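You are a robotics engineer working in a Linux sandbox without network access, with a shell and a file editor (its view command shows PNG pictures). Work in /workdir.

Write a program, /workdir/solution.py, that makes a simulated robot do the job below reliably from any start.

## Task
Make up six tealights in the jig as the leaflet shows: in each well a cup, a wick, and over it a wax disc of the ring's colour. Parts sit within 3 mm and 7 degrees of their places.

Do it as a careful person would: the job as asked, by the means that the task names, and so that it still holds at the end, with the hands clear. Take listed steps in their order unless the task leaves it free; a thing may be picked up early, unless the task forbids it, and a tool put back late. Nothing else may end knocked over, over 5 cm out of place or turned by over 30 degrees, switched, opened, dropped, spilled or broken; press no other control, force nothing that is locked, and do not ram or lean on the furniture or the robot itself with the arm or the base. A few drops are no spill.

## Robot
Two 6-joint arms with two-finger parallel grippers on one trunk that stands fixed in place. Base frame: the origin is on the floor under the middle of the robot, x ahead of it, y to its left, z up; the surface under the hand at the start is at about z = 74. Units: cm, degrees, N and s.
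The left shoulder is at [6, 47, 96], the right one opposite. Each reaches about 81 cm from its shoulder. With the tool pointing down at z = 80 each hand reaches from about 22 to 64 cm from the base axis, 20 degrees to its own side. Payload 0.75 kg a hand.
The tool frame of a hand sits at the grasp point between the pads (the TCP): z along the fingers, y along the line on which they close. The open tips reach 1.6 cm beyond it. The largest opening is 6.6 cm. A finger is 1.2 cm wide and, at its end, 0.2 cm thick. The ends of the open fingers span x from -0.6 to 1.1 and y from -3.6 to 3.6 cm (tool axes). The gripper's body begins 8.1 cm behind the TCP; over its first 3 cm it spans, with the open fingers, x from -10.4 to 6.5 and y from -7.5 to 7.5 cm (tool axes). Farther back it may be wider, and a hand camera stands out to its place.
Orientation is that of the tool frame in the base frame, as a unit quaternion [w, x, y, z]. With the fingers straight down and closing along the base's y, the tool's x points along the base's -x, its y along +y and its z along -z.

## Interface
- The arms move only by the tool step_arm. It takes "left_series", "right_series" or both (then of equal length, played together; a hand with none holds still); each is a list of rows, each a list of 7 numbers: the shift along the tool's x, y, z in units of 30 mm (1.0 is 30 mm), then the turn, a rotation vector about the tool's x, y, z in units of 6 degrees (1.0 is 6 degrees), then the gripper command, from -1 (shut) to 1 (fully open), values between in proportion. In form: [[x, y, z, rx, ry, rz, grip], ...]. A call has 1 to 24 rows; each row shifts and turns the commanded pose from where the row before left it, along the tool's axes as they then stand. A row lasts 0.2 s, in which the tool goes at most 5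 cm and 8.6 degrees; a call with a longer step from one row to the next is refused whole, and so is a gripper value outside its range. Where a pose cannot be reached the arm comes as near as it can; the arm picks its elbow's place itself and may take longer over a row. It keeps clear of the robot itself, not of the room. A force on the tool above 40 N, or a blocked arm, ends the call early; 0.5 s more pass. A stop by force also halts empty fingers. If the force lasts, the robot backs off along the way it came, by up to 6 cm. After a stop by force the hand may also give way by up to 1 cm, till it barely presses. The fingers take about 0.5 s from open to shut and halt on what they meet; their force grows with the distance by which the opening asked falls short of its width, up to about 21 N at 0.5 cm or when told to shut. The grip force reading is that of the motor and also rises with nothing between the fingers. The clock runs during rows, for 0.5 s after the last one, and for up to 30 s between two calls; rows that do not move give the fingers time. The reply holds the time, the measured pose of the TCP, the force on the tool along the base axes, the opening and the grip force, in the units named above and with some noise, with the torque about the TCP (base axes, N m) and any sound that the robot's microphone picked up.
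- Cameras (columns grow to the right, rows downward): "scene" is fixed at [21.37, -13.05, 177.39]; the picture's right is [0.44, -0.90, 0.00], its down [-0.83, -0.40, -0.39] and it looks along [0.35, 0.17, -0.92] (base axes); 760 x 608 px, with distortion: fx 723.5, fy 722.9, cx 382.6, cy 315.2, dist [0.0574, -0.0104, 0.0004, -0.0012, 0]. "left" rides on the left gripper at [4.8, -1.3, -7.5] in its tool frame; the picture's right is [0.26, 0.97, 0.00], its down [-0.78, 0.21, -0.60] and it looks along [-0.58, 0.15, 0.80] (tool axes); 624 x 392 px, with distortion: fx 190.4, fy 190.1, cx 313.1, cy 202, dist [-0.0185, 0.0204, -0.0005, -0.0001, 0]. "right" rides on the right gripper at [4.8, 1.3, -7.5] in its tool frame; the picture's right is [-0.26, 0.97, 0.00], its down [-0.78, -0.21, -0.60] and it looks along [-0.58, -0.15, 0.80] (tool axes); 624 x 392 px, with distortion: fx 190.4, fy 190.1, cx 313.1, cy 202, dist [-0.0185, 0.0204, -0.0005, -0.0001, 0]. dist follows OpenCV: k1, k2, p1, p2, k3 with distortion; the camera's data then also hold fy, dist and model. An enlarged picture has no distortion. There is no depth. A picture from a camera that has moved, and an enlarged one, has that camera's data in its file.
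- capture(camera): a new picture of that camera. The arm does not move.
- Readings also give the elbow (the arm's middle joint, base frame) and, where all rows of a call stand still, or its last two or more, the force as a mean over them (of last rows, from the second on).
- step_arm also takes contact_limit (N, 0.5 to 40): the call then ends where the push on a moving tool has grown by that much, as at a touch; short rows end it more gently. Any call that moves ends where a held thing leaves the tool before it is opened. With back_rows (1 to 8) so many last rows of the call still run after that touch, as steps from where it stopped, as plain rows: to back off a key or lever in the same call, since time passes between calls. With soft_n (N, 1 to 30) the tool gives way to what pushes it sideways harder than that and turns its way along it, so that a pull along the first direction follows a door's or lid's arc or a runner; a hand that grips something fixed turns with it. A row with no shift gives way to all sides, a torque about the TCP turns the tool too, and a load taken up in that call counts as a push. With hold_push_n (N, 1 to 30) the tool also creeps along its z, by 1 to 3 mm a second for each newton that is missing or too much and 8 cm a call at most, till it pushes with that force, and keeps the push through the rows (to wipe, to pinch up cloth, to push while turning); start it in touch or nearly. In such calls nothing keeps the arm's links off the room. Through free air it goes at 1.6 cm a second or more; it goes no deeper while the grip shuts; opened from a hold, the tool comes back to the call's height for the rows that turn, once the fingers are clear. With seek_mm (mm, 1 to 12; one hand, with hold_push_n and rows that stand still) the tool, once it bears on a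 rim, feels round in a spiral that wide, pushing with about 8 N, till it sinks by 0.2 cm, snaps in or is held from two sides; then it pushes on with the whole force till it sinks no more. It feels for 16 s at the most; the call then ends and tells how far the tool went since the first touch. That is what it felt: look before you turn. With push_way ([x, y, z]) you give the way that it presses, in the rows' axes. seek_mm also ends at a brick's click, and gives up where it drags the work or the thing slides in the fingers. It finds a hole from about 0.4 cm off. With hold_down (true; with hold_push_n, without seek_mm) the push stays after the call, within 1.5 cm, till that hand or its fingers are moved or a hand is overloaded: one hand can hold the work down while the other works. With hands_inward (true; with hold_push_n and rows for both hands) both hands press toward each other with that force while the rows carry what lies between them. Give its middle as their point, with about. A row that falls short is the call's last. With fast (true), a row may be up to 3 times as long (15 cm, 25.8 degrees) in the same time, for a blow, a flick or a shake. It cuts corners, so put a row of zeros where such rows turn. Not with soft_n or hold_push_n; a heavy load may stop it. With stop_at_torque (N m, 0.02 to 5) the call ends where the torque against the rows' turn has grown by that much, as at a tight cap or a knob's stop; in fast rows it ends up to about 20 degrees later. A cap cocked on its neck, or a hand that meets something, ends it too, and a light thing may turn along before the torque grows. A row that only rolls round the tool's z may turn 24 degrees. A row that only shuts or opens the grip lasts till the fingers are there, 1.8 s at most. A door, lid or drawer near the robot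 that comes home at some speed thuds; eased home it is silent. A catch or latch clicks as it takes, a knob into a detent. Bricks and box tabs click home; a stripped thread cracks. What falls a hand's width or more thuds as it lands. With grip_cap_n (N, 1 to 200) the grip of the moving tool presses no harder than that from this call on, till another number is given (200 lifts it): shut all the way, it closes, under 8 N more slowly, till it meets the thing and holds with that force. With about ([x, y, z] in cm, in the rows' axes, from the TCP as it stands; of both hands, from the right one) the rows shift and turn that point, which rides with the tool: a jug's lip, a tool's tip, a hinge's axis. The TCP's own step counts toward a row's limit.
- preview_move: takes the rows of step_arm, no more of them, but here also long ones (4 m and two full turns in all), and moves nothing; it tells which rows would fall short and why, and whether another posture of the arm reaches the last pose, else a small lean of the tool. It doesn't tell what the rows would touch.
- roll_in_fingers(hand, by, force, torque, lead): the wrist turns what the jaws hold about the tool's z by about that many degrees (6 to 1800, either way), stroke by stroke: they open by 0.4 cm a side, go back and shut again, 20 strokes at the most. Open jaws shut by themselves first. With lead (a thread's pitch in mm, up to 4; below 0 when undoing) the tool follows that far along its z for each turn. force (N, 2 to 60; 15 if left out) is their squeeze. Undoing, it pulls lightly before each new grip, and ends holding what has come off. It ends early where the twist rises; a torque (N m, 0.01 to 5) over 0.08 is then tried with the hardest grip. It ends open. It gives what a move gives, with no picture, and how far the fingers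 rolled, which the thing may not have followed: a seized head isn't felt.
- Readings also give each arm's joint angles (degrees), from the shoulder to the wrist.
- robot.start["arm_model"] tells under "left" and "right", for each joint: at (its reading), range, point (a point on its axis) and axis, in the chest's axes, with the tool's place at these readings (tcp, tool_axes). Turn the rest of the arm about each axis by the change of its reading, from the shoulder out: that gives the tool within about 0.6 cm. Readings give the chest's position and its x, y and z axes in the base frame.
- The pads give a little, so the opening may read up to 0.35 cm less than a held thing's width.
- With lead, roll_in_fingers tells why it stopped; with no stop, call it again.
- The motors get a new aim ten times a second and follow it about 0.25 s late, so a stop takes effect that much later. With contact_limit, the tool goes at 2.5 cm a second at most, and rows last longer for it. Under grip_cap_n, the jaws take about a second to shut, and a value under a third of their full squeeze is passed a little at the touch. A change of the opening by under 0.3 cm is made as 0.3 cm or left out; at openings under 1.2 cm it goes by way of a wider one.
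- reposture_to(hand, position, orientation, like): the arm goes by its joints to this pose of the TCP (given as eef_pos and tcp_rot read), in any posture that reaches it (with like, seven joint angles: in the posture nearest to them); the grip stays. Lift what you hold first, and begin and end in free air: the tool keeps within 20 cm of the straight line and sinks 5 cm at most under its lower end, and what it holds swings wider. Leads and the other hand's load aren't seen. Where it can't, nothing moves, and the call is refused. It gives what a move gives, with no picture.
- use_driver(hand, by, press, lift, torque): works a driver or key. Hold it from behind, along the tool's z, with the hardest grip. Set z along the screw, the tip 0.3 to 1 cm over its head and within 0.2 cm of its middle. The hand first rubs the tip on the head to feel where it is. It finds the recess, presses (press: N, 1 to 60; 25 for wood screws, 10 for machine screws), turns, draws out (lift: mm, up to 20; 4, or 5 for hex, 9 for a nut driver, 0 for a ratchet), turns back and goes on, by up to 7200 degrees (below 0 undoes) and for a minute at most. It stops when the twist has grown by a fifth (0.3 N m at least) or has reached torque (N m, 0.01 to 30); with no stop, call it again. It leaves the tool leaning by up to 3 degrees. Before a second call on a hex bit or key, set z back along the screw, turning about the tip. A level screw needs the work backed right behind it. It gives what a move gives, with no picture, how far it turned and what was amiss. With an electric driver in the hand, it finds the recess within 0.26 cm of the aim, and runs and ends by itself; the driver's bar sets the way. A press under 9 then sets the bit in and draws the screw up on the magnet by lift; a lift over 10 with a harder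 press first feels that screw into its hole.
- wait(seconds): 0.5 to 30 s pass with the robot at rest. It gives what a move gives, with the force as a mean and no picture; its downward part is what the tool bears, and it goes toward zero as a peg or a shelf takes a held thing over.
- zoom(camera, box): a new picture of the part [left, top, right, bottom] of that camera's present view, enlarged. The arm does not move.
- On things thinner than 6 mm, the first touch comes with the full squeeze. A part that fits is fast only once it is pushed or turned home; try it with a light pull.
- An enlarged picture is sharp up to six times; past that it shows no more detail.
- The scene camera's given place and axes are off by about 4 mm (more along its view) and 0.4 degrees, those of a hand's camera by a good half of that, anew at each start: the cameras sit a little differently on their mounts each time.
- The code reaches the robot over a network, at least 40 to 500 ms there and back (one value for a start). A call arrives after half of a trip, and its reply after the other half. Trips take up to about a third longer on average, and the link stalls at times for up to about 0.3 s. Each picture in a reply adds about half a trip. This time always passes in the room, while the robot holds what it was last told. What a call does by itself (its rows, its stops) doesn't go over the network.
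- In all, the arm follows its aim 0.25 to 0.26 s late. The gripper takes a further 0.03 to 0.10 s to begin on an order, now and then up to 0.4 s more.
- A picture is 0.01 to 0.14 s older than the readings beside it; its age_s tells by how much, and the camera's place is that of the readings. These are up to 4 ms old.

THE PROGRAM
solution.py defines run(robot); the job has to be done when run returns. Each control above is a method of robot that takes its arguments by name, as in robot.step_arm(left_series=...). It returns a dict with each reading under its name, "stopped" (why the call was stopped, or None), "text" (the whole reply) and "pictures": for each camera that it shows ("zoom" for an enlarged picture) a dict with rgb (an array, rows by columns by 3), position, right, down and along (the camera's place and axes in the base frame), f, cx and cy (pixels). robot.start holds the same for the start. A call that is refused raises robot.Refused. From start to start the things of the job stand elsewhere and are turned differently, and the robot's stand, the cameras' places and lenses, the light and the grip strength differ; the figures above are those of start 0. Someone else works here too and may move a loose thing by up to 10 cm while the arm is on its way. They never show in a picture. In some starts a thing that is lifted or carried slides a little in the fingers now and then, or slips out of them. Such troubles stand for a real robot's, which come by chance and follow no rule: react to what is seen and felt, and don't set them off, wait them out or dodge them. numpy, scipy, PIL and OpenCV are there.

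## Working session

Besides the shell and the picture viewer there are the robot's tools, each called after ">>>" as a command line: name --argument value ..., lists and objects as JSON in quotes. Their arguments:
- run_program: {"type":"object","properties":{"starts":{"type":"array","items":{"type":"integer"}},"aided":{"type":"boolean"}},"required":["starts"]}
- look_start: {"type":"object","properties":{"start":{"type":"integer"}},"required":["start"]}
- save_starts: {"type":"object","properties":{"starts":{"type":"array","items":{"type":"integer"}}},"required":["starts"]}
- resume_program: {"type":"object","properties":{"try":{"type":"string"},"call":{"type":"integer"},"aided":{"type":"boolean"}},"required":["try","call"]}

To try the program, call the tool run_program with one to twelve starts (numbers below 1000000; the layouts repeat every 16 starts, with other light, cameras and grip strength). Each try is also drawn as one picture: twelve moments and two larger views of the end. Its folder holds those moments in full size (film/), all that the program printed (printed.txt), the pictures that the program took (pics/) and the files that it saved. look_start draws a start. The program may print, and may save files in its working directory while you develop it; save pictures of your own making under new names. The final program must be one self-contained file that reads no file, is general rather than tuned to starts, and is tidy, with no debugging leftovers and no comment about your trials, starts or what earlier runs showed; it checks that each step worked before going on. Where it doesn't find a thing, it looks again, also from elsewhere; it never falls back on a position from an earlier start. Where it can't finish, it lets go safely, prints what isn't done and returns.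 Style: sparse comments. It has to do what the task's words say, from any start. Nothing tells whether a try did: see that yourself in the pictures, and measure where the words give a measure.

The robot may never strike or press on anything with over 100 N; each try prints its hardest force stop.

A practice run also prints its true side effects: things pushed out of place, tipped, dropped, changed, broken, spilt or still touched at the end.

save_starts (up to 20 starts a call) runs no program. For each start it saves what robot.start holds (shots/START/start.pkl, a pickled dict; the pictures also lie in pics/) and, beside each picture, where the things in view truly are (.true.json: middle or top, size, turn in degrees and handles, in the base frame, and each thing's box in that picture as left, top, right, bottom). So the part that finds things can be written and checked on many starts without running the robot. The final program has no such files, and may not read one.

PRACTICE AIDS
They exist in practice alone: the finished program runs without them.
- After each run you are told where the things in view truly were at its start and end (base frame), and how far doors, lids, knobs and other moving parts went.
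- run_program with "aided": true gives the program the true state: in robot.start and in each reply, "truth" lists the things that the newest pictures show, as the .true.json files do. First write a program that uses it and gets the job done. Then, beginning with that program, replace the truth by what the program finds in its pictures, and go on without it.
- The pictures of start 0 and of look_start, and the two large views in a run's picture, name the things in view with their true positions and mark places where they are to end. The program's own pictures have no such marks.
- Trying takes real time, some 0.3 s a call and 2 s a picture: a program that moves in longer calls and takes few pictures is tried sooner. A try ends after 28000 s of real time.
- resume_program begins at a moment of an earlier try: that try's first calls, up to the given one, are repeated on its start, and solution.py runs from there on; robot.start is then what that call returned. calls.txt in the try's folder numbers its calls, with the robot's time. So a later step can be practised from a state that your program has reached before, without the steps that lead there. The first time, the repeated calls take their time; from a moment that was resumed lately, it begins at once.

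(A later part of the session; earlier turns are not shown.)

View /tmp/m0.png

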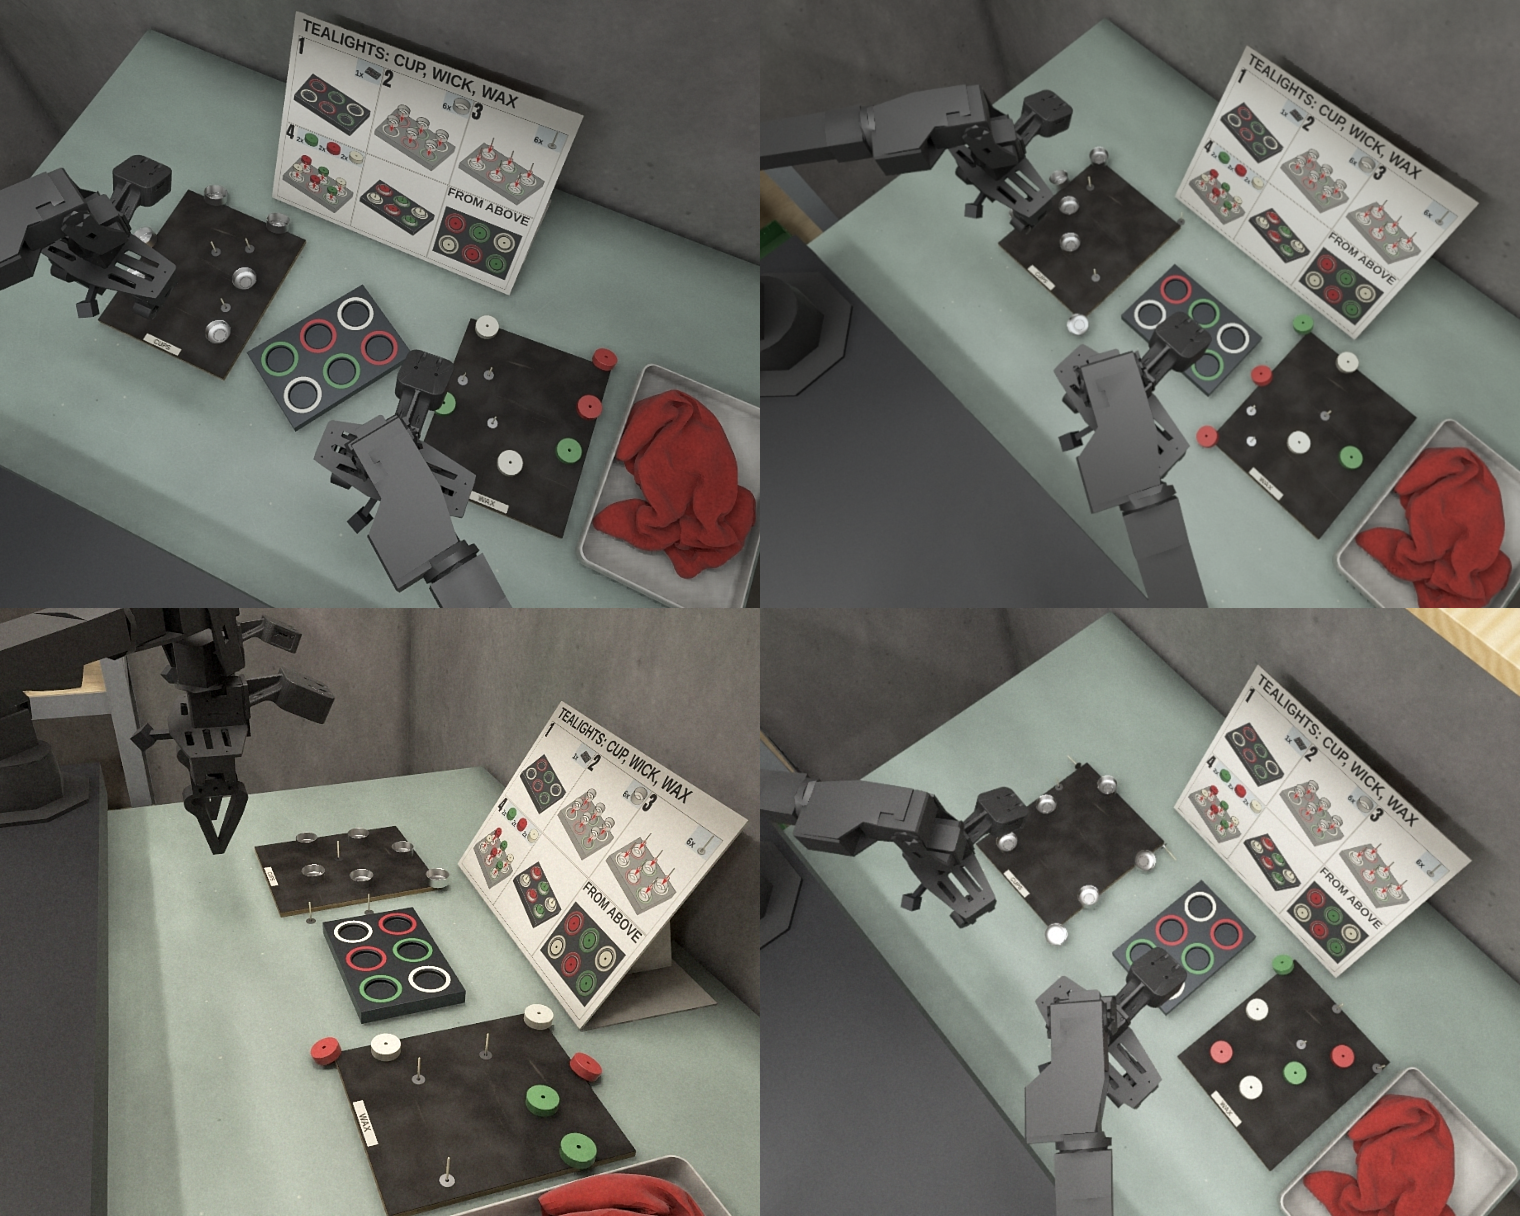

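View /tmp/m1.png

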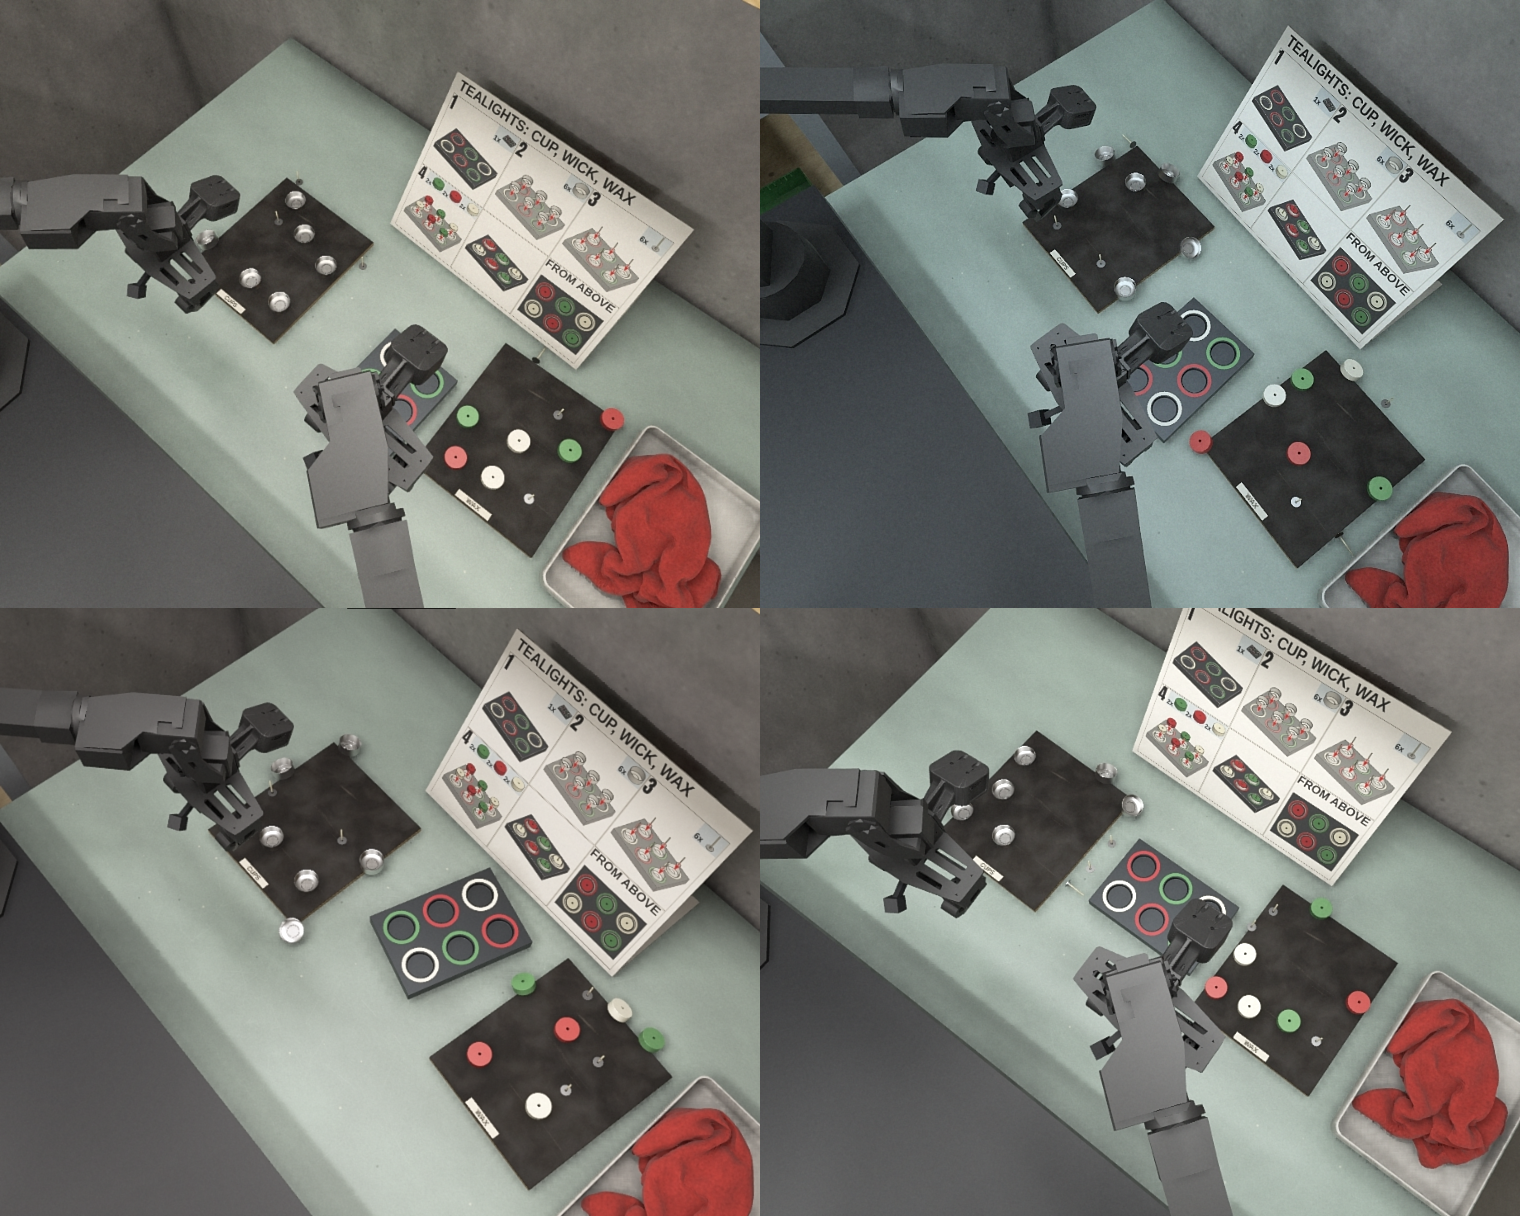

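View /tmp/m2.png

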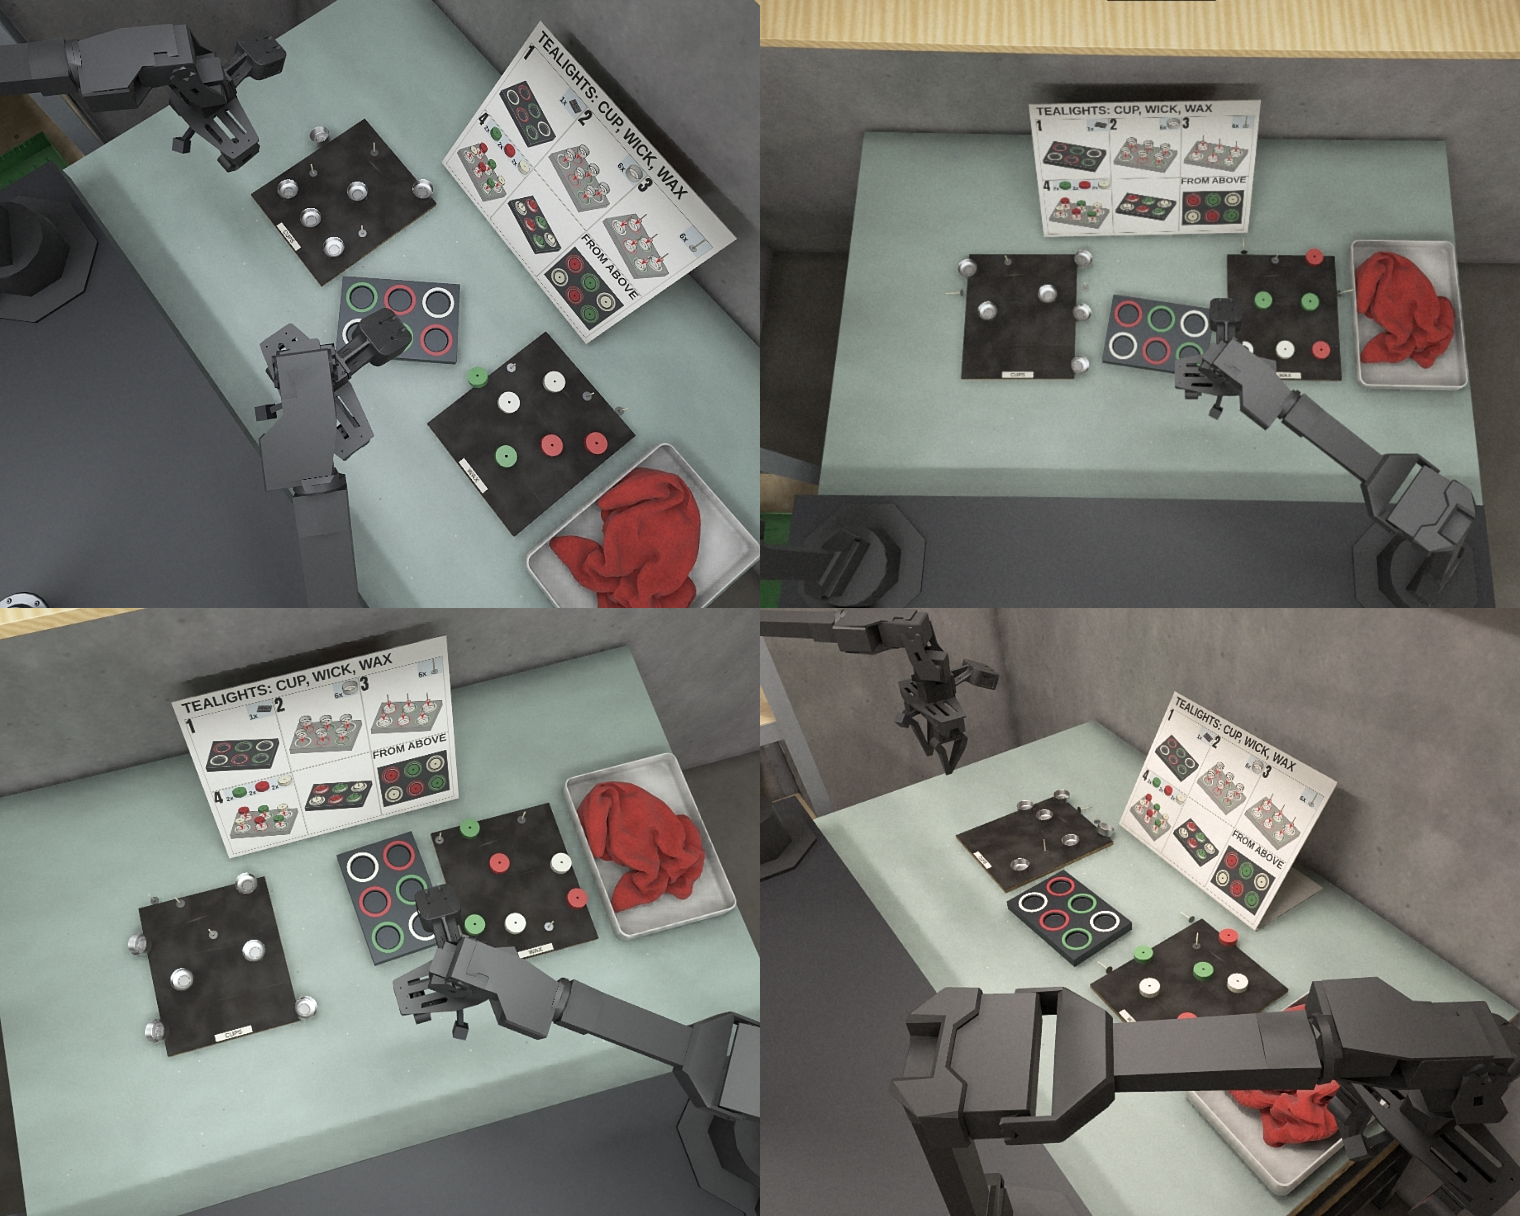

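View /tmp/m3.png

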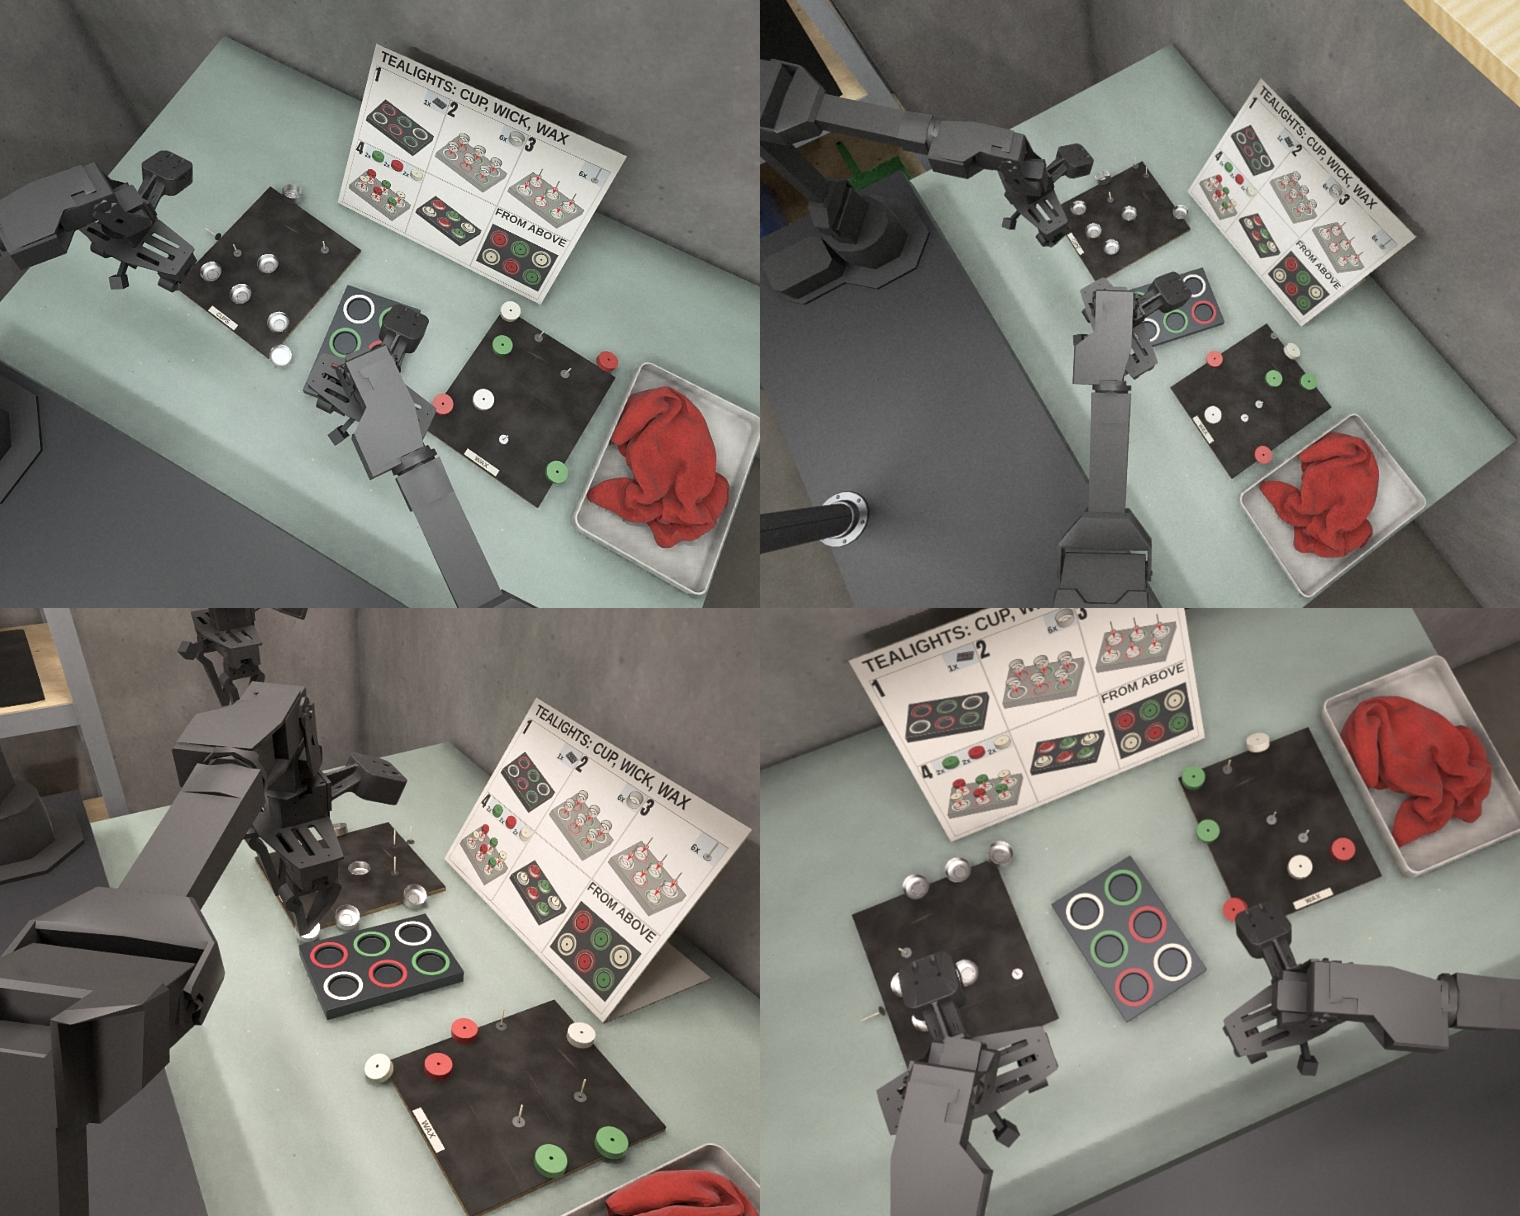

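```bash
cd /workdir; python3 -c "
import pickle, numpy as np
for s in range(16):
    d=pickle.load(open(f'shots/{s}/start.pkl','rb'))
    m=d['arm_model']
    p=d['pictures']
    print(s,d['chest position'],m['left']['point'][1],m['right']['point'][1],'L',d['left_eef_pos'],'R',d['right_eef_pos'],'cam',p['scene']['position'],p['scene']['f'],p['scene']['rgb'].shape,p['left']['f'],p['right']['f'],p['left']['rgb'].shape)
import re
from scipy.spatial.transform import Rotation as R
for s in range(16):
    d=pickle.load(open(f'shots/{s}/start.pkl','rb'))
    for h in ['left','right']:
        q=d[h+'_tcp_rot']; Rm=R.from_quat([q[1],q[2],q[3],q[0]]).as_matrix()
        c=d['pictures'][h]
        print(s,h,np.round(Rm.T@(c['position']-np.array(d[h+'_eef_pos'])),2),np.round(Rm.T@c['along'],3),np.round(Rm.T@c['right'],3),c['f'],c['cx'],c['cy'],c['dist'])
"
cat > solution.py <<'E'
import time, numpy as np, pickle
def show(r):
    print({k:v for k,v in r.items() if k not in('pictures','text','truth','arm_model')})
    print({k:{a:(b if a!='rgb' else b.shape) for a,b in v.items()} for k,v in r.get('pictures',{}).items()})
def run(robot):
    print([a for a in dir(robot) if not a.startswith('_')])
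    t=time.time()
    r=robot.zoom(camera='scene',box=[270,5,590,300]); show(r); print(time.time()-t); t=time.time()
    r=robot.zoom(camera='scene',box=[240,280,420,435]); print(time.time()-t); t=time.time()
    r=robot.zoom(camera='scene',box=[180,230,305,350]); print(time.time()-t); t=time.time()
    r=robot.zoom(camera='scene',box=[440,360,565,480]); print(time.time()-t); t=time.time()
    r=robot.step_arm(left_series=[[0,0,1,0,0,0,1]]*4); show(r); print(r['text']); print(time.time()-t); t=time.time()
    r=robot.zoom(camera='left',box=[260,80,364,184]); show(r); print(time.time()-t); t=time.time()
    r=robot.capture(camera='left'); show(r); print(time.time()-t); t=time.time()
    r=robot.wait(seconds=1); show(r); print(time.time()-t); t=time.time()
    r=robot.preview_move(left_series=[[-10,0,0,0,0,0,1]]); print(r); print(time.time()-t); t=time.time()
    r=robot.step_arm(left_series=[[0,0,-1,0,0,0,1]]*4,right_series=[[0,0,0,0,0,0,1]]*4); show(r); print(time.time()-t); t=time.time()
E
```

```text
0 [0.01, -0.01, 95.98] [6.0, 47.0, 0.0] [6.0, -47.0, 0.0] L [40.15, 28.37, 101.3] R [34.27, -8.58, 98.98] cam [ 21.37 -13.05 177.39] 723.5 (608, 760, 3) 190.4 190.4 (392, 624, 3)
1 [-0.0, -0.01, 96.01] [6.0, 47.0, 0.0] [6.0, -47.0, 0.0] L [39.75, 25.82, 104.46] R [28.36, -6.04, 107.08] cam [ 20.63 -17.05 175.48] 625.9 (608, 760, 3) 190.4 190.4 (392, 624, 3)
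2 [0.0, -0.01, 96.01] [6.0, 47.0, 0.0] [6.0, -47.0, 0.0] L [36.93, 19.67, 101.35] R [33.24, -12.28, 103.67] cam [ 29.4  -77.81 135.22] 726.6 (608, 760, 3) 190.4 190.4 (392, 624, 3)
3 [0.01, 0.0, 96.0] [6.0, 47.0, 0.0] [6.0, -47.0, 0.0] L [32.4, 14.38, 103.15] R [32.76, -13.36, 105.07] cam [ 29.78 -23.92 180.53] 647.0 (608, 760, 3) 190.4 190.4 (392, 624, 3)
4 [0.02, -0.01, 96.0] [6.0, 47.0, 0.0] [6.0, -47.0, 0.0] L [34.86, 23.17, 99.13] R [33.63, -11.05, 104.92] cam [ 22.03 -23.04 177.84] 651.0 (608, 760, 3) 190.4 190.4 (392, 624, 3)
5 [0.0, -0.0, 96.01] [6.0, 47.0, 0.0] [6.0, -47.0, 0.0] L [40.06, 27.65, 99.59] R [28.65, -4.5, 105.72] cam [ 22.18 -20.5  178.39] 669.2 (608, 760, 3) 190.4 190.4 (392, 624, 3)
6 [-0.02, 0.01, 96.01] [6.0, 47.0, 0.0] [6.0, -47.0, 0.0] L [37.45, 18.68, 101.8] R [34.51, -69.58, 104.72] cam [ 18.5  -33.12 188.6 ] 827.0 (608, 760, 3) 190.4 190.4 (392, 624, 3)
7 [-0.01, -0.01, 96.01] [6.0, 47.0, 0.0] [6.0, -47.0, 0.0] L [31.81, 15.62, 104.38] R [32.46, -14.02, 105.43] cam [ 24.42 -18.6  174.85] 641.6 (608, 760, 3) 190.4 190.4 (392, 624, 3)
8 [-0.02, -0.01, 95.99] [6.0, 47.0, 0.0] [6.0, -47.0, 0.0] L [39.49, 33.4, 102.64] R [28.84, -3.02, 104.84] cam [ 30.13 -15.78 178.27] 621.7 (608, 760, 3) 190.4 190.4 (392, 624, 3)
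9 [-0.01, 0.0, 96.02] [6.0, 47.0, 0.0] [6.0, -47.0, 0.0] L [22.16, 79.62, 106.18] R [33.06, -12.6, 103.93] cam [  5.88  -0.33 232.53] 827.0 (608, 760, 3) 190.4 190.4 (392, 624, 3)
10 [-0.0, -0.0, 96.0] [6.0, 47.0, 0.0] [6.0, -47.0, 0.0] L [19.46, 80.38, 102.96] R [34.37, -8.34, 102.99] cam [ 20.46   5.35 199.83] 755.1 (608, 760, 3) 190.4 190.4 (392, 624, 3)
11 [-0.0, -0.01, 96.0] [6.0, 47.0, 0.0] [6.0, -47.0, 0.0] L [35.95, 21.46, 104.59] R [36.45, -67.02, 105.96] cam [  3.77 -75.08 162.41] 663.6 (608, 760, 3) 190.4 190.4 (392, 624, 3)
12 [-0.01, 0.0, 96.02] [6.0, 47.0, 0.0] [6.0, -47.0, 0.0] L [38.13, 30.39, 100.96] R [35.17, -3.68, 98.1] cam [ 21.65 -13.28 180.  ] 633.7 (608, 760, 3) 190.4 190.4 (392, 624, 3)
13 [-0.02, 0.01, 96.0] [6.0, 47.0, 0.0] [6.0, -47.0, 0.0] L [35.6, 21.98, 99.51] R [35.18, -4.29, 101.83] cam [ 28.24 -22.28 176.22] 473.7 (608, 760, 3) 190.4 190.4 (392, 624, 3)
14 [0.01, 0.01, 95.99] [6.0, 47.0, 0.0] [6.0, -47.0, 0.0] L [39.96, 30.51, 106.69] R [34.45, -8.0, 102.15] cam [ 18.63 -60.71 146.36] 703.9 (608, 760, 3) 190.4 190.4 (392, 624, 3)
15 [-0.0, -0.02, 96.01] [6.0, 47.0, 0.0] [6.0, -47.0, 0.0] L [35.03, 29.92, 105.21] R [28.88, -1.47, 95.65] cam [ 29.4   15.61 179.89] 731.0 (608, 760, 3) 190.4 190.4 (392, 624, 3)
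0 left [ 4.78 -1.29 -7.52] [-0.575  0.152  0.804] [0.258 0.966 0.001] 190.4 313.1 202.0 [-0.0185  0.0204 -0.0005 -0.0001  0.    ]
0 right [ 4.75  1.28 -7.43] [-0.576 -0.153  0.803] [-0.256  0.967  0.001] 190.4 313.1 202.0 [-0.0185  0.0204 -0.0005 -0.0001  0.    ]
1 left [ 4.75 -1.25 -7.51] [-0.575  0.154  0.804] [ 0.257  0.966 -0.002] 190.4 313.1 202.0 [-0.0185  0.0204 -0.0005 -0.0001  0.    ]
1 right [ 4.78  1.25 -7.44] [-0.577 -0.152  0.803] [-0.255  0.967 -0.   ] 190.4 313.1 202.0 [-0.0185  0.0204 -0.0005 -0.0001  0.    ]
2 left [ 4.78 -1.31 -7.49] [-0.575  0.153  0.803] [ 0.257  0.966 -0.   ] 190.4 313.1 202.0 [-0.0185  0.0204 -0.0005 -0.0001  0.    ]
2 right [ 4.77  1.26 -7.46] [-0.575 -0.153  0.803] [-0.256  0.967  0.001] 190.4 313.1 202.0 [-0.0185  0.0204 -0.0005 -0.0001  0.    ]
3 left [ 4.76 -1.29 -7.49] [-0.577  0.152  0.803] [0.256 0.967 0.001] 190.4 313.1 202.0 [-0.0185  0.0204 -0.0005 -0.0001  0.    ]
3 right [ 4.74  1.29 -7.47] [-0.576 -0.153  0.803] [-0.254  0.967  0.002] 190.4 313.1 202.0 [-0.0185  0.0204 -0.0005 -0.0001  0.    ]
4 left [ 4.79 -1.24 -7.52] [-0.576  0.154  0.803] [ 0.257  0.966 -0.001] 190.4 313.1 202.0 [-0.0185  0.0204 -0.0005 -0.0001  0.    ]
4 right [ 4.74  1.28 -7.47] [-0.577 -0.153  0.802] [-0.255  0.967  0.001] 190.4 313.1 202.0 [-0.0185  0.0204 -0.0005 -0.0001  0.    ]
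5 left [ 4.77 -1.26 -7.53] [-0.576  0.152  0.803] [0.256 0.967 0.   ] 190.4 313.1 202.0 [-0.0185  0.0204 -0.0005 -0.0001  0.    ]
5 right [ 4.75  1.27 -7.42] [-0.577 -0.152  0.802] [-0.255  0.967 -0.001] 190.4 313.1 202.0 [-0.0185  0.0204 -0.0005 -0.0001  0.    ]
6 left [ 4.73 -1.25 -7.55] [-0.575  0.154  0.803] [ 0.257  0.967 -0.002] 190.4 313.1 202.0 [-0.0185  0.0204 -0.0005 -0.0001  0.    ]
6 right [ 4.76  1.29 -7.46] [-0.577 -0.152  0.802] [-0.256  0.967 -0.001] 190.4 313.1 202.0 [-0.0185  0.0204 -0.0005 -0.0001  0.    ]
7 left [ 4.78 -1.29 -7.48] [-0.576  0.153  0.803] [ 0.255  0.967 -0.001] 190.4 313.1 202.0 [-0.0185  0.0204 -0.0005 -0.0001  0.    ]
7 right [ 4.73  1.28 -7.48] [-0.575 -0.154  0.803] [-0.258  0.966  0.001] 190.4 313.1 202.0 [-0.0185  0.0204 -0.0005 -0.0001  0.    ]
8 left [ 4.75 -1.24 -7.52] [-0.577  0.152  0.802] [0.256 0.967 0.001] 190.4 313.1 202.0 [-0.0185  0.0204 -0.0005 -0.0001  0.    ]
8 right [ 4.75  1.24 -7.46] [-0.578 -0.152  0.802] [-0.255  0.967 -0.   ] 190.4 313.1 202.0 [-0.0185  0.0204 -0.0005 -0.0001  0.    ]
9 left [ 4.76 -1.32 -7.48] [-0.578  0.152  0.802] [0.256 0.967 0.001] 190.4 313.1 202.0 [-0.0185  0.0204 -0.0005 -0.0001  0.    ]
9 right [ 4.75  1.25 -7.44] [-0.576 -0.152  0.803] [-0.257  0.966 -0.001] 190.4 313.1 202.0 [-0.0185  0.0204 -0.0005 -0.0001  0.    ]
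10 left [ 4.76 -1.26 -7.49] [-0.578  0.152  0.802] [0.255 0.967 0.   ] 190.4 313.1 202.0 [-0.0185  0.0204 -0.0005 -0.0001  0.    ]
10 right [ 4.74  1.28 -7.46] [-0.577 -0.153  0.802] [-0.257  0.966  0.   ] 190.4 313.1 202.0 [-0.0185  0.0204 -0.0005 -0.0001  0.    ]
11 left [ 4.78 -1.28 -7.49] [-0.577  0.154  0.802] [ 0.258  0.966 -0.   ] 190.4 313.1 202.0 [-0.0185  0.0204 -0.0005 -0.0001  0.    ]
11 right [ 4.77  1.25 -7.46] [-0.578 -0.151  0.802] [-0.255  0.967 -0.001] 190.4 313.1 202.0 [-0.0185  0.0204 -0.0005 -0.0001  0.    ]
12 left [ 4.79 -1.3  -7.51] [-0.579  0.154  0.801] [0.258 0.966 0.001] 190.4 313.1 202.0 [-0.0185  0.0204 -0.0005 -0.0001  0.    ]
12 right [ 4.73  1.28 -7.46] [-0.579 -0.151  0.801] [-0.254  0.967 -0.001] 190.4 313.1 202.0 [-0.0185  0.0204 -0.0005 -0.0001  0.    ]
13 left [ 4.71 -1.3  -7.49] [-0.578  0.153  0.802] [0.256 0.967 0.   ] 190.4 313.1 202.0 [-0.0185  0.0204 -0.0005 -0.0001  0.    ]
13 right [ 4.78  1.3  -7.44] [-0.579 -0.154  0.801] [-0.258  0.966 -0.   ] 190.4 313.1 202.0 [-0.0185  0.0204 -0.0005 -0.0001  0.    ]
14 left [ 4.75 -1.26 -7.52] [-0.577  0.152  0.802] [0.256 0.967 0.001] 190.4 313.1 202.0 [-0.0185  0.0204 -0.0005 -0.0001  0.    ]
14 right [ 4.74  1.26 -7.47] [-0.576 -0.153  0.803] [-0.255  0.967  0.001] 190.4 313.1 202.0 [-0.0185  0.0204 -0.0005 -0.0001  0.    ]
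15 left [ 4.83 -1.22 -7.51] [-0.579  0.153  0.801] [0.256 0.967 0.   ] 190.4 313.1 202.0 [-0.0185  0.0204 -0.0005 -0.0001  0.    ]
15 right [ 4.75  1.28 -7.42] [-0.579 -0.153  0.801] [-0.256  0.966 -0.001] 190.4 313.1 202.0 [-0.0185  0.0204 -0.0005 -0.0001  0.    ]
```

>>> run_program --starts '[0]'

```text
start 0: the program ran to its end; ended at 5 s after 10 calls; force stops 0; side effects: none; picture: runs/002_start0/film.png
truly, at the start (base frame, cm): tealight jig middle [51.5, 10.4, 75.1], turned 149.0 degrees; tealight cup middle [49.9, 42.9, 75.6], turned -16.0 degrees; wick middle [51.6, 28.5, 76.6], turned 142.0 degrees; cream wax disc middle [65.7, -9.0, 75.5], turned -43.0 degrees; tealight cup middle [68.1, 40.0, 75.4], turned 56.0 degrees; wick middle [59.3, 34.8, 76.6], turned -136.0 degrees; red wax disc middle [68.5, -26.6, 75.2], turned -125.0 degrees; tealight cup middle [47.3, 27.0, 75.6], turned 90.0 degrees; wick middle [62.1, 30.3, 76.6], turned 153.0 degrees; green wax disc middle [53.2, -26.4, 75.5], turned 153.0 degrees; tealight cup middle [56.3, 46.0, 75.3], turned -52.0 degrees; wick middle [59.0, -12.1, 76.6], turned 144.0 degrees; red wax disc middle [60.4, -27.0, 75.5], turned 160.0 degrees; tealight cup middle [67.9, 28.3, 75.5], turned 71.0 degrees; wick middle [56.5, -9.0, 76.6], turned -58.0 degrees; green wax disc middle [51.9, -7.9, 75.5], turned 34.0 degrees
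truly, at the end (base frame, cm): tealight jig middle [51.5, 10.4, 75.1], turned 149.0 degrees; tealight cup middle [49.9, 42.9, 75.6], turned -16.0 degrees; wick middle [51.6, 28.5, 76.6], turned 142.0 degrees; cream wax disc middle [65.7, -9.0, 75.5], turned -43.0 degrees; tealight cup middle [68.1, 40.0, 75.4], turned 56.0 degrees; wick middle [59.3, 34.8, 76.6], turned -136.0 degrees; red wax disc middle [68.5, -26.6, 75.2], turned -125.0 degrees; tealight cup middle [47.3, 27.0, 75.6], turned 90.0 degrees; wick middle [62.1, 30.3, 76.6], turned 153.0 degrees; green wax disc middle [53.2, -26.4, 75.5], turned 153.0 degrees; tealight cup middle [56.3, 46.0, 75.3], turned -52.0 degrees; wick middle [59.0, -12.1, 76.6], turned 144.0 degrees; red wax disc middle [60.4, -27.0, 75.5], turned 160.0 degrees; tealight cup middle [67.9, 28.3, 75.5], turned 71.0 degrees; wick middle [56.5, -9.0, 76.6], turned -58.0 degrees; green wax disc middle [51.9, -7.9, 75.5], turned 34.0 degrees
''}
{'left': {'position': array([35.62, 26.94, 97.46]), 'right': array([-0.2547,  0.967 , -0.0016]), 'down': array([0.7758, 0.2054, 0.5966]), 'along': array([ 0.5772,  0.1508, -0.8025]), 'f': 190.4, 'cx': 313.1, 'cy': 202.0, 'fy': 190.1, 'dist': array([-0.0185,  0.0204, -0.0005, -0.0001,  0.    ]), 'model': 'radial', 'age_s': 0.031, 'rgb': (392, 624, 3)}}
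0.44223928451538086
{'stopped': None, 't': 3.8, 'left_eef_pos': [40.36, 28.23, 89.84], 'left_tcp_rot': [-0.001, 0.001, 1.0, 0.001], 'left_ft_force': [1.0, -0.6, 3.5], 'left_mean force': [0.5, -0.21, 3.43], 'left_torque': [0.14, 0.18, -0.06], 'left_width': 6.61, 'left_grasp_force': 0.2, 'left_joint angles': [28.6, 13.3, 0.0, 104.6, 0.0, 62.3, 28.4], 'left_elbow': [17.08, 40.91, 123.8], 'right_eef_pos': [34.27, -8.59, 99.01], 'right_tcp_rot': [-0.006, -0.002, 1.0, -0.004], 'right_ft_force': [-2.6, -3.8, -1.3], 'right_mean force': [-3.08, -3.5, -2.01], 'right_torque': [0.14, -0.11, -0.04], 'right_width': 6.61, 'right_grasp_force': 0.1, 'right_joint angles': [53.5, 24.9, 0.0, 68.4, 0.3, 87.5, 53.3], 'right_elbow': [16.69, -32.49, 120.69], 'chest position': [0.01, -0.01, 95.98], 'chest axes': [[1.0, 0.0, 0.0], [0.0, 1.0, 0.0], [0.0, 0.0, 1.0]]}
{}
0.6916389465332031
{'stopped': None, 'text': 'left hand would fall short: row 1 (row 1: the arm is stretched; short by 8.3 cm and 0.0 degrees; no clear posture reaches the last pose from here)', 'left hand would fall short': 'row 1 (row 1: the arm is stretched; short by 8.3 cm and 0.0 degrees; no clear posture reaches the last pose from here)', 'pictures': {}}
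0.10096335411071777
{'stopped': None, 't': 5.3, 'left_eef_pos': [40.13, 28.4, 100.19], 'left_tcp_rot': [-0.017, 0.001, 1.0, 0.01], 'left_ft_force': [-1.4, -0.6, -6.2], 'left_torque': [-0.1, -0.2, 0.01], 'left_width': 6.61, 'left_grasp_force': 0.0, 'left_joint angles': [28.6, 7.9, 0.0, 91.1, 0.0, 83.2, 28.4], 'left_elbow': [14.77, 42.2, 124.91], 'right_eef_pos': [34.28, -8.59, 99.02], 'right_tcp_rot': [-0.006, -0.002, 1.0, -0.004], 'right_ft_force': [-2.1, -2.5, -2.5], 'right_torque': [0.14, -0.09, 0.0], 'right_width': 6.61, 'right_grasp_force': 0.1, 'right_joint angles': [53.5, 24.9, 0.0, 68.4, 0.3, 87.5, 53.3], 'right_elbow': [16.69, -32.49, 120.69], "left joints allow a turn about the tool's z of": [200.0, -140.0], "right joints allow a turn about the tool's z of": [120.0, -220.0], 'chest position': [0.01, -0.01, 95.98], 'chest axes': [[1.0, 0.0, 0.0], [0.0, 1.0, 0.0], [0.0, 0.0, 1.0]]}
{}
0.6481554508209229
```

```bash
cd /workdir; ls -R runs/002_start0; cat runs/002_start0/printed.txt | cut -c1-900 | head -50; cat runs/002_start0/calls.txt | cut -c1-200
```

```text
runs/002_start0:
calls.txt
film
film.png
pics
printed.txt
solution.py

runs/002_start0/film:
00_0s.png
01_0s.png
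02_0s.png
03_5s.png
04_5s.png
05_5s.png
06_5s.png
07_5s.png
08_5s.png
09_5s.png
10_5s.png
11_5s.png

runs/002_start0/pics:
000_left.json
000_left.png
000_right.json
000_right.png
000_scene.json
000_scene.png
001_zoom.json
001_zoom.png
002_zoom.json
002_zoom.png
003_zoom.json
003_zoom.png
004_zoom.json
004_zoom.png
006_zoom.json
006_zoom.png
007_left.json
007_left.png
['Refused', 'start']
{'stopped': None, '2.08 times; it has an f, cx and cy of its own': ''}
{'zoom': {'position': array([ 21.37, -13.05, 177.39]), 'right': array([ 0.4373, -0.8993,  0.    ]), 'down': array([-0.8268, -0.4021, -0.3933]), 'along': array([ 0.3537,  0.172 , -0.9194]), 'f': 1501.5, 'cx': 282.0, 'cy': 638.1, 'age_s': 0.083, 'rgb': (607, 760, 3)}}
0.6891160011291504
0.6633570194244385
0.6379356384277344
0.6524741649627686
{'stopped': None, 't': 1.9, 'left_eef_pos': [40.44, 28.18, 90.09], 'left_tcp_rot': [0.001, 0.001, 1.0, 0.0], 'left_ft_force': [2.1, -0.7, 4.0], 'left_torque': [0.17, 0.16, -0.05], 'left_width': 6.61, 'left_grasp_force': 0.1, 'left_joint angles': [28.6, 13.1, 0.0, 104.3, 0.0, 62.6, 28.4], 'left_elbow': [17.01, 41.0, 123.9], 'right_eef_pos': [34.26, -8.6, 99.0], 'right_tcp_rot': [-0.006, -0.002, 1.0, -0.004], 'right_ft_force': [-3.4, -4.2, -2.3], 'right_torque': [0.12, -0.16, 0.0], 'right_width': 6.61, 'right_grasp_force': 0.0, 'right_joint angles': [53.5, 24.9, 0.0, 68.5, 0.3, 87.5, 53.3], 'right_elbow': [16.69, -32.49, 120.69], "left joints allow a turn about the tool's z of": [200.0, -140.0], 'chest position': [0.01, -0.01, 95.98], 'chest axes': [[1.0, 0.0, 0.0], [0.0, 1.0, 0.0], [0.0, 0.0, 1.0]]}
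{}
t: 1.9
left_eef_pos: [40.44, 28.18, 90.09]
left_tcp_rot: [0.001, 0.001, 1.0, 0.0]
left_ft_force: [2.1, -0.7, 4.0]
left_torque: [0.17, 0.16, -0.05]
left_width: 6.61
left_grasp_force: 0.1
left_joint angles: [28.6, 13.1, 0.0, 104.3, 0.0, 62.6, 28.4]
left_elbow: [17.01, 41.0, 123.9]
right_eef_pos: [34.26, -8.6, 99.0]
right_tcp_rot: [-0.006, -0.002, 1.0, -0.004]
right_ft_force: [-3.4, -4.2, -2.3]
right_torque: [0.12, -0.16, 0.0]
right_width: 6.61
right_grasp_force: 0.0
right_joint angles: [53.5, 24.9, 0.0, 68.5, 0.3, 87.5, 53.3]
right_elbow: [16.69, -32.49, 120.69]
left joints allow a turn about the tool's z of: [200.0, -140.0]
chest position: [0.01, -0.01, 95.98]
chest axes: [[1.0, 0.0, 0.0], [0.0, 1.0, 0.0], [0.0, 0.0, 1.0]]
0.6961512565612793
{'stopped': None, '3.72 times; it has an f, cx and cy of its own': ''}
{'zoom': {'position': array([35.64, 26.94, 97.5 ]), 'right': array([-0.2547,  0.967 , -0.0016]), 'down': array([0.7758, 0.2054, 0.5966]), 'along': array([ 0.5772,  0.1508, -0.8025]), 'f': 707.4, 'cx': 316.0, 'cy': 455.4, 'age_s': 0.024, 'rgb': (388, 624, 3)}}
0.40140390396118164
{'stopped': None, 'taken': ''}
{'left': {'position': array([35.62, 26.94, 97.46]), 'right': array([-0.2547,  0.967 , -0.0016]), 'down': array([0.7758, 0.2054, 0.5966]), 'along': array([ 0.5772,  0.1508, -0.8025]), 'f': 190.4, 'cx': 313.1, 'cy': 202.0, 'fy': 190.1, 'dist': array([-0.0185,  0.0204, -0.0005, -0.0001,  0.    ]), 'model': 'radial', 'age_s': 0.031, 'rgb': (392, 624, 3)}}
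0.44223928451538086
{'stopped': None, 't': 3.8, 'left_eef_pos': [40.36, 28.23, 89.84], 'left_tcp_rot': [-0.001, 0.001, 1.0, 0.001], 'left_ft_force': [1.0, -0.6, 3.5], 'left_mean force': [0.5, -0.21, 3.43], 'left_torque': [0.14, 0.18, -0.06], 'left_width': 6.61, 'left_grasp_force': 0.2, 'left_joint angles': [28.6, 13.3, 0.0, 104.6, 0.0, 62.3, 28.4], 'left_elbow': [17.08, 40.91, 123.8], 'right_eef_pos': [34.27, -8.59, 99.01], 'right_tcp_rot': [-0.006, -0.002, 1.0, -0.004], 'right_ft_force': [-2.6, -3.8, -1.3], 'right_mean force': [-3.08, -3.5, -2.01], 'right_torque': [0.14, -0.11, -0.04], 'right_width': 6.61, 'right_grasp_force': 0.1, 'right_joint angles': [53.5, 24.9, 0.0, 68.4, 0.3, 87.5, 53.3], 'right_elbow': [16.69, -32.49, 120.69], 'chest position': [0.01, -0.01, 95.98], 'chest axes': [[1.0, 0.0, 0.0], [0.0, 1.0, 0.0], [0.0, 0.0, 1.0]]}
{}
0.6916389465332031
{'stopped': None, 'text': 'left hand would fall short: row 1 (row 1: the arm is stretched; short by 8.3 cm and 0.0 degrees; no clear posture reaches the last pose from here)', 'left hand would fall short': 'row 1 (row 1: the arm is stretched; short by 8.3 cm and 0.0 degrees; no clear posture reaches the last pose from here)', 'pictures': {}}
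0.10096335411071777
{'stopped': None, 't': 5.3, 'left_eef_pos': [40.13, 28.4, 100.19], 'left_tcp_rot': [-0.017, 0.001, 1.0, 0.01], 'left_ft_force': [-1.4, -0.6, -6.2], 'left_torque': [-0.1, -0.2, 0.01], 'left_width': 6.61, 'left_grasp_force': 0.0, 'left_joint angles': [28.6, 7.9, 0.0, 91.1, 0.0, 83.2, 28.4], 'left_elbow': [14.77, 42.2, 124.91], 'right_eef_pos': [34.28, -8.59, 99.02], 'right_tcp_rot': [-0.006, -0.002, 1.0, -0.004], 'right_ft_force': [-2.1, -2.5, -2.5], 'right_torque': [0.14, -0.09, 0.0], 'right_width': 6.61, 'right_grasp_force': 0.1, 'right_joint angles': [53.5, 24.9, 0.0, 68.4, 0.3, 87.5, 53.3], 'right_elbow': [16.69, -32.49, 120.69], "left joints allow a turn about the tool's z of": [200.0, -140.0], "right joints allow a turn about the tool's z of": [120.0, -220.0], 'chest position': [0.01, -0.01, 95.98], 'chest axes': [[1.0, 0.0, 0.0], [0.0, 1.0, 0.0], [0.0, 0.0, 1.0]]}
{}
0.6481554508209229
1 0.1 s zoom
2 0.2 s zoom
3 0.3 s zoom
4 0.5 s zoom
5 1.9 s step_arm
6 2.0 s zoom
7 2.2 s capture
8 3.8 s wait
9 3.9 s preview_move
10 5.3 s step_arm
```

View /workdir/runs/002_start0/pics/001_zoom.png

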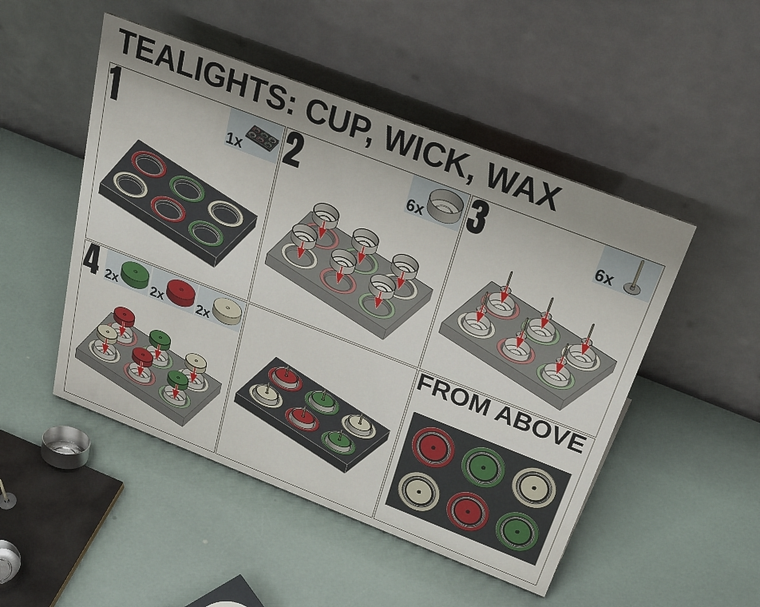

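```bash
cd /workdir/runs/002_start0/pics; python3 -c "
import cv2,numpy as np
a=[cv2.imread(f'00{i}_zoom.png') for i in (2,3,4,6)]
a=[cv2.copyMakeBorder(x,0,608-x.shape[0],0,760-x.shape[1],0) for x in a]
cv2.imwrite('/tmp/a.png',np.vstack([np.hstack(a[:2]),np.hstack(a[2:])]))
"
```

```text
(no output)
```

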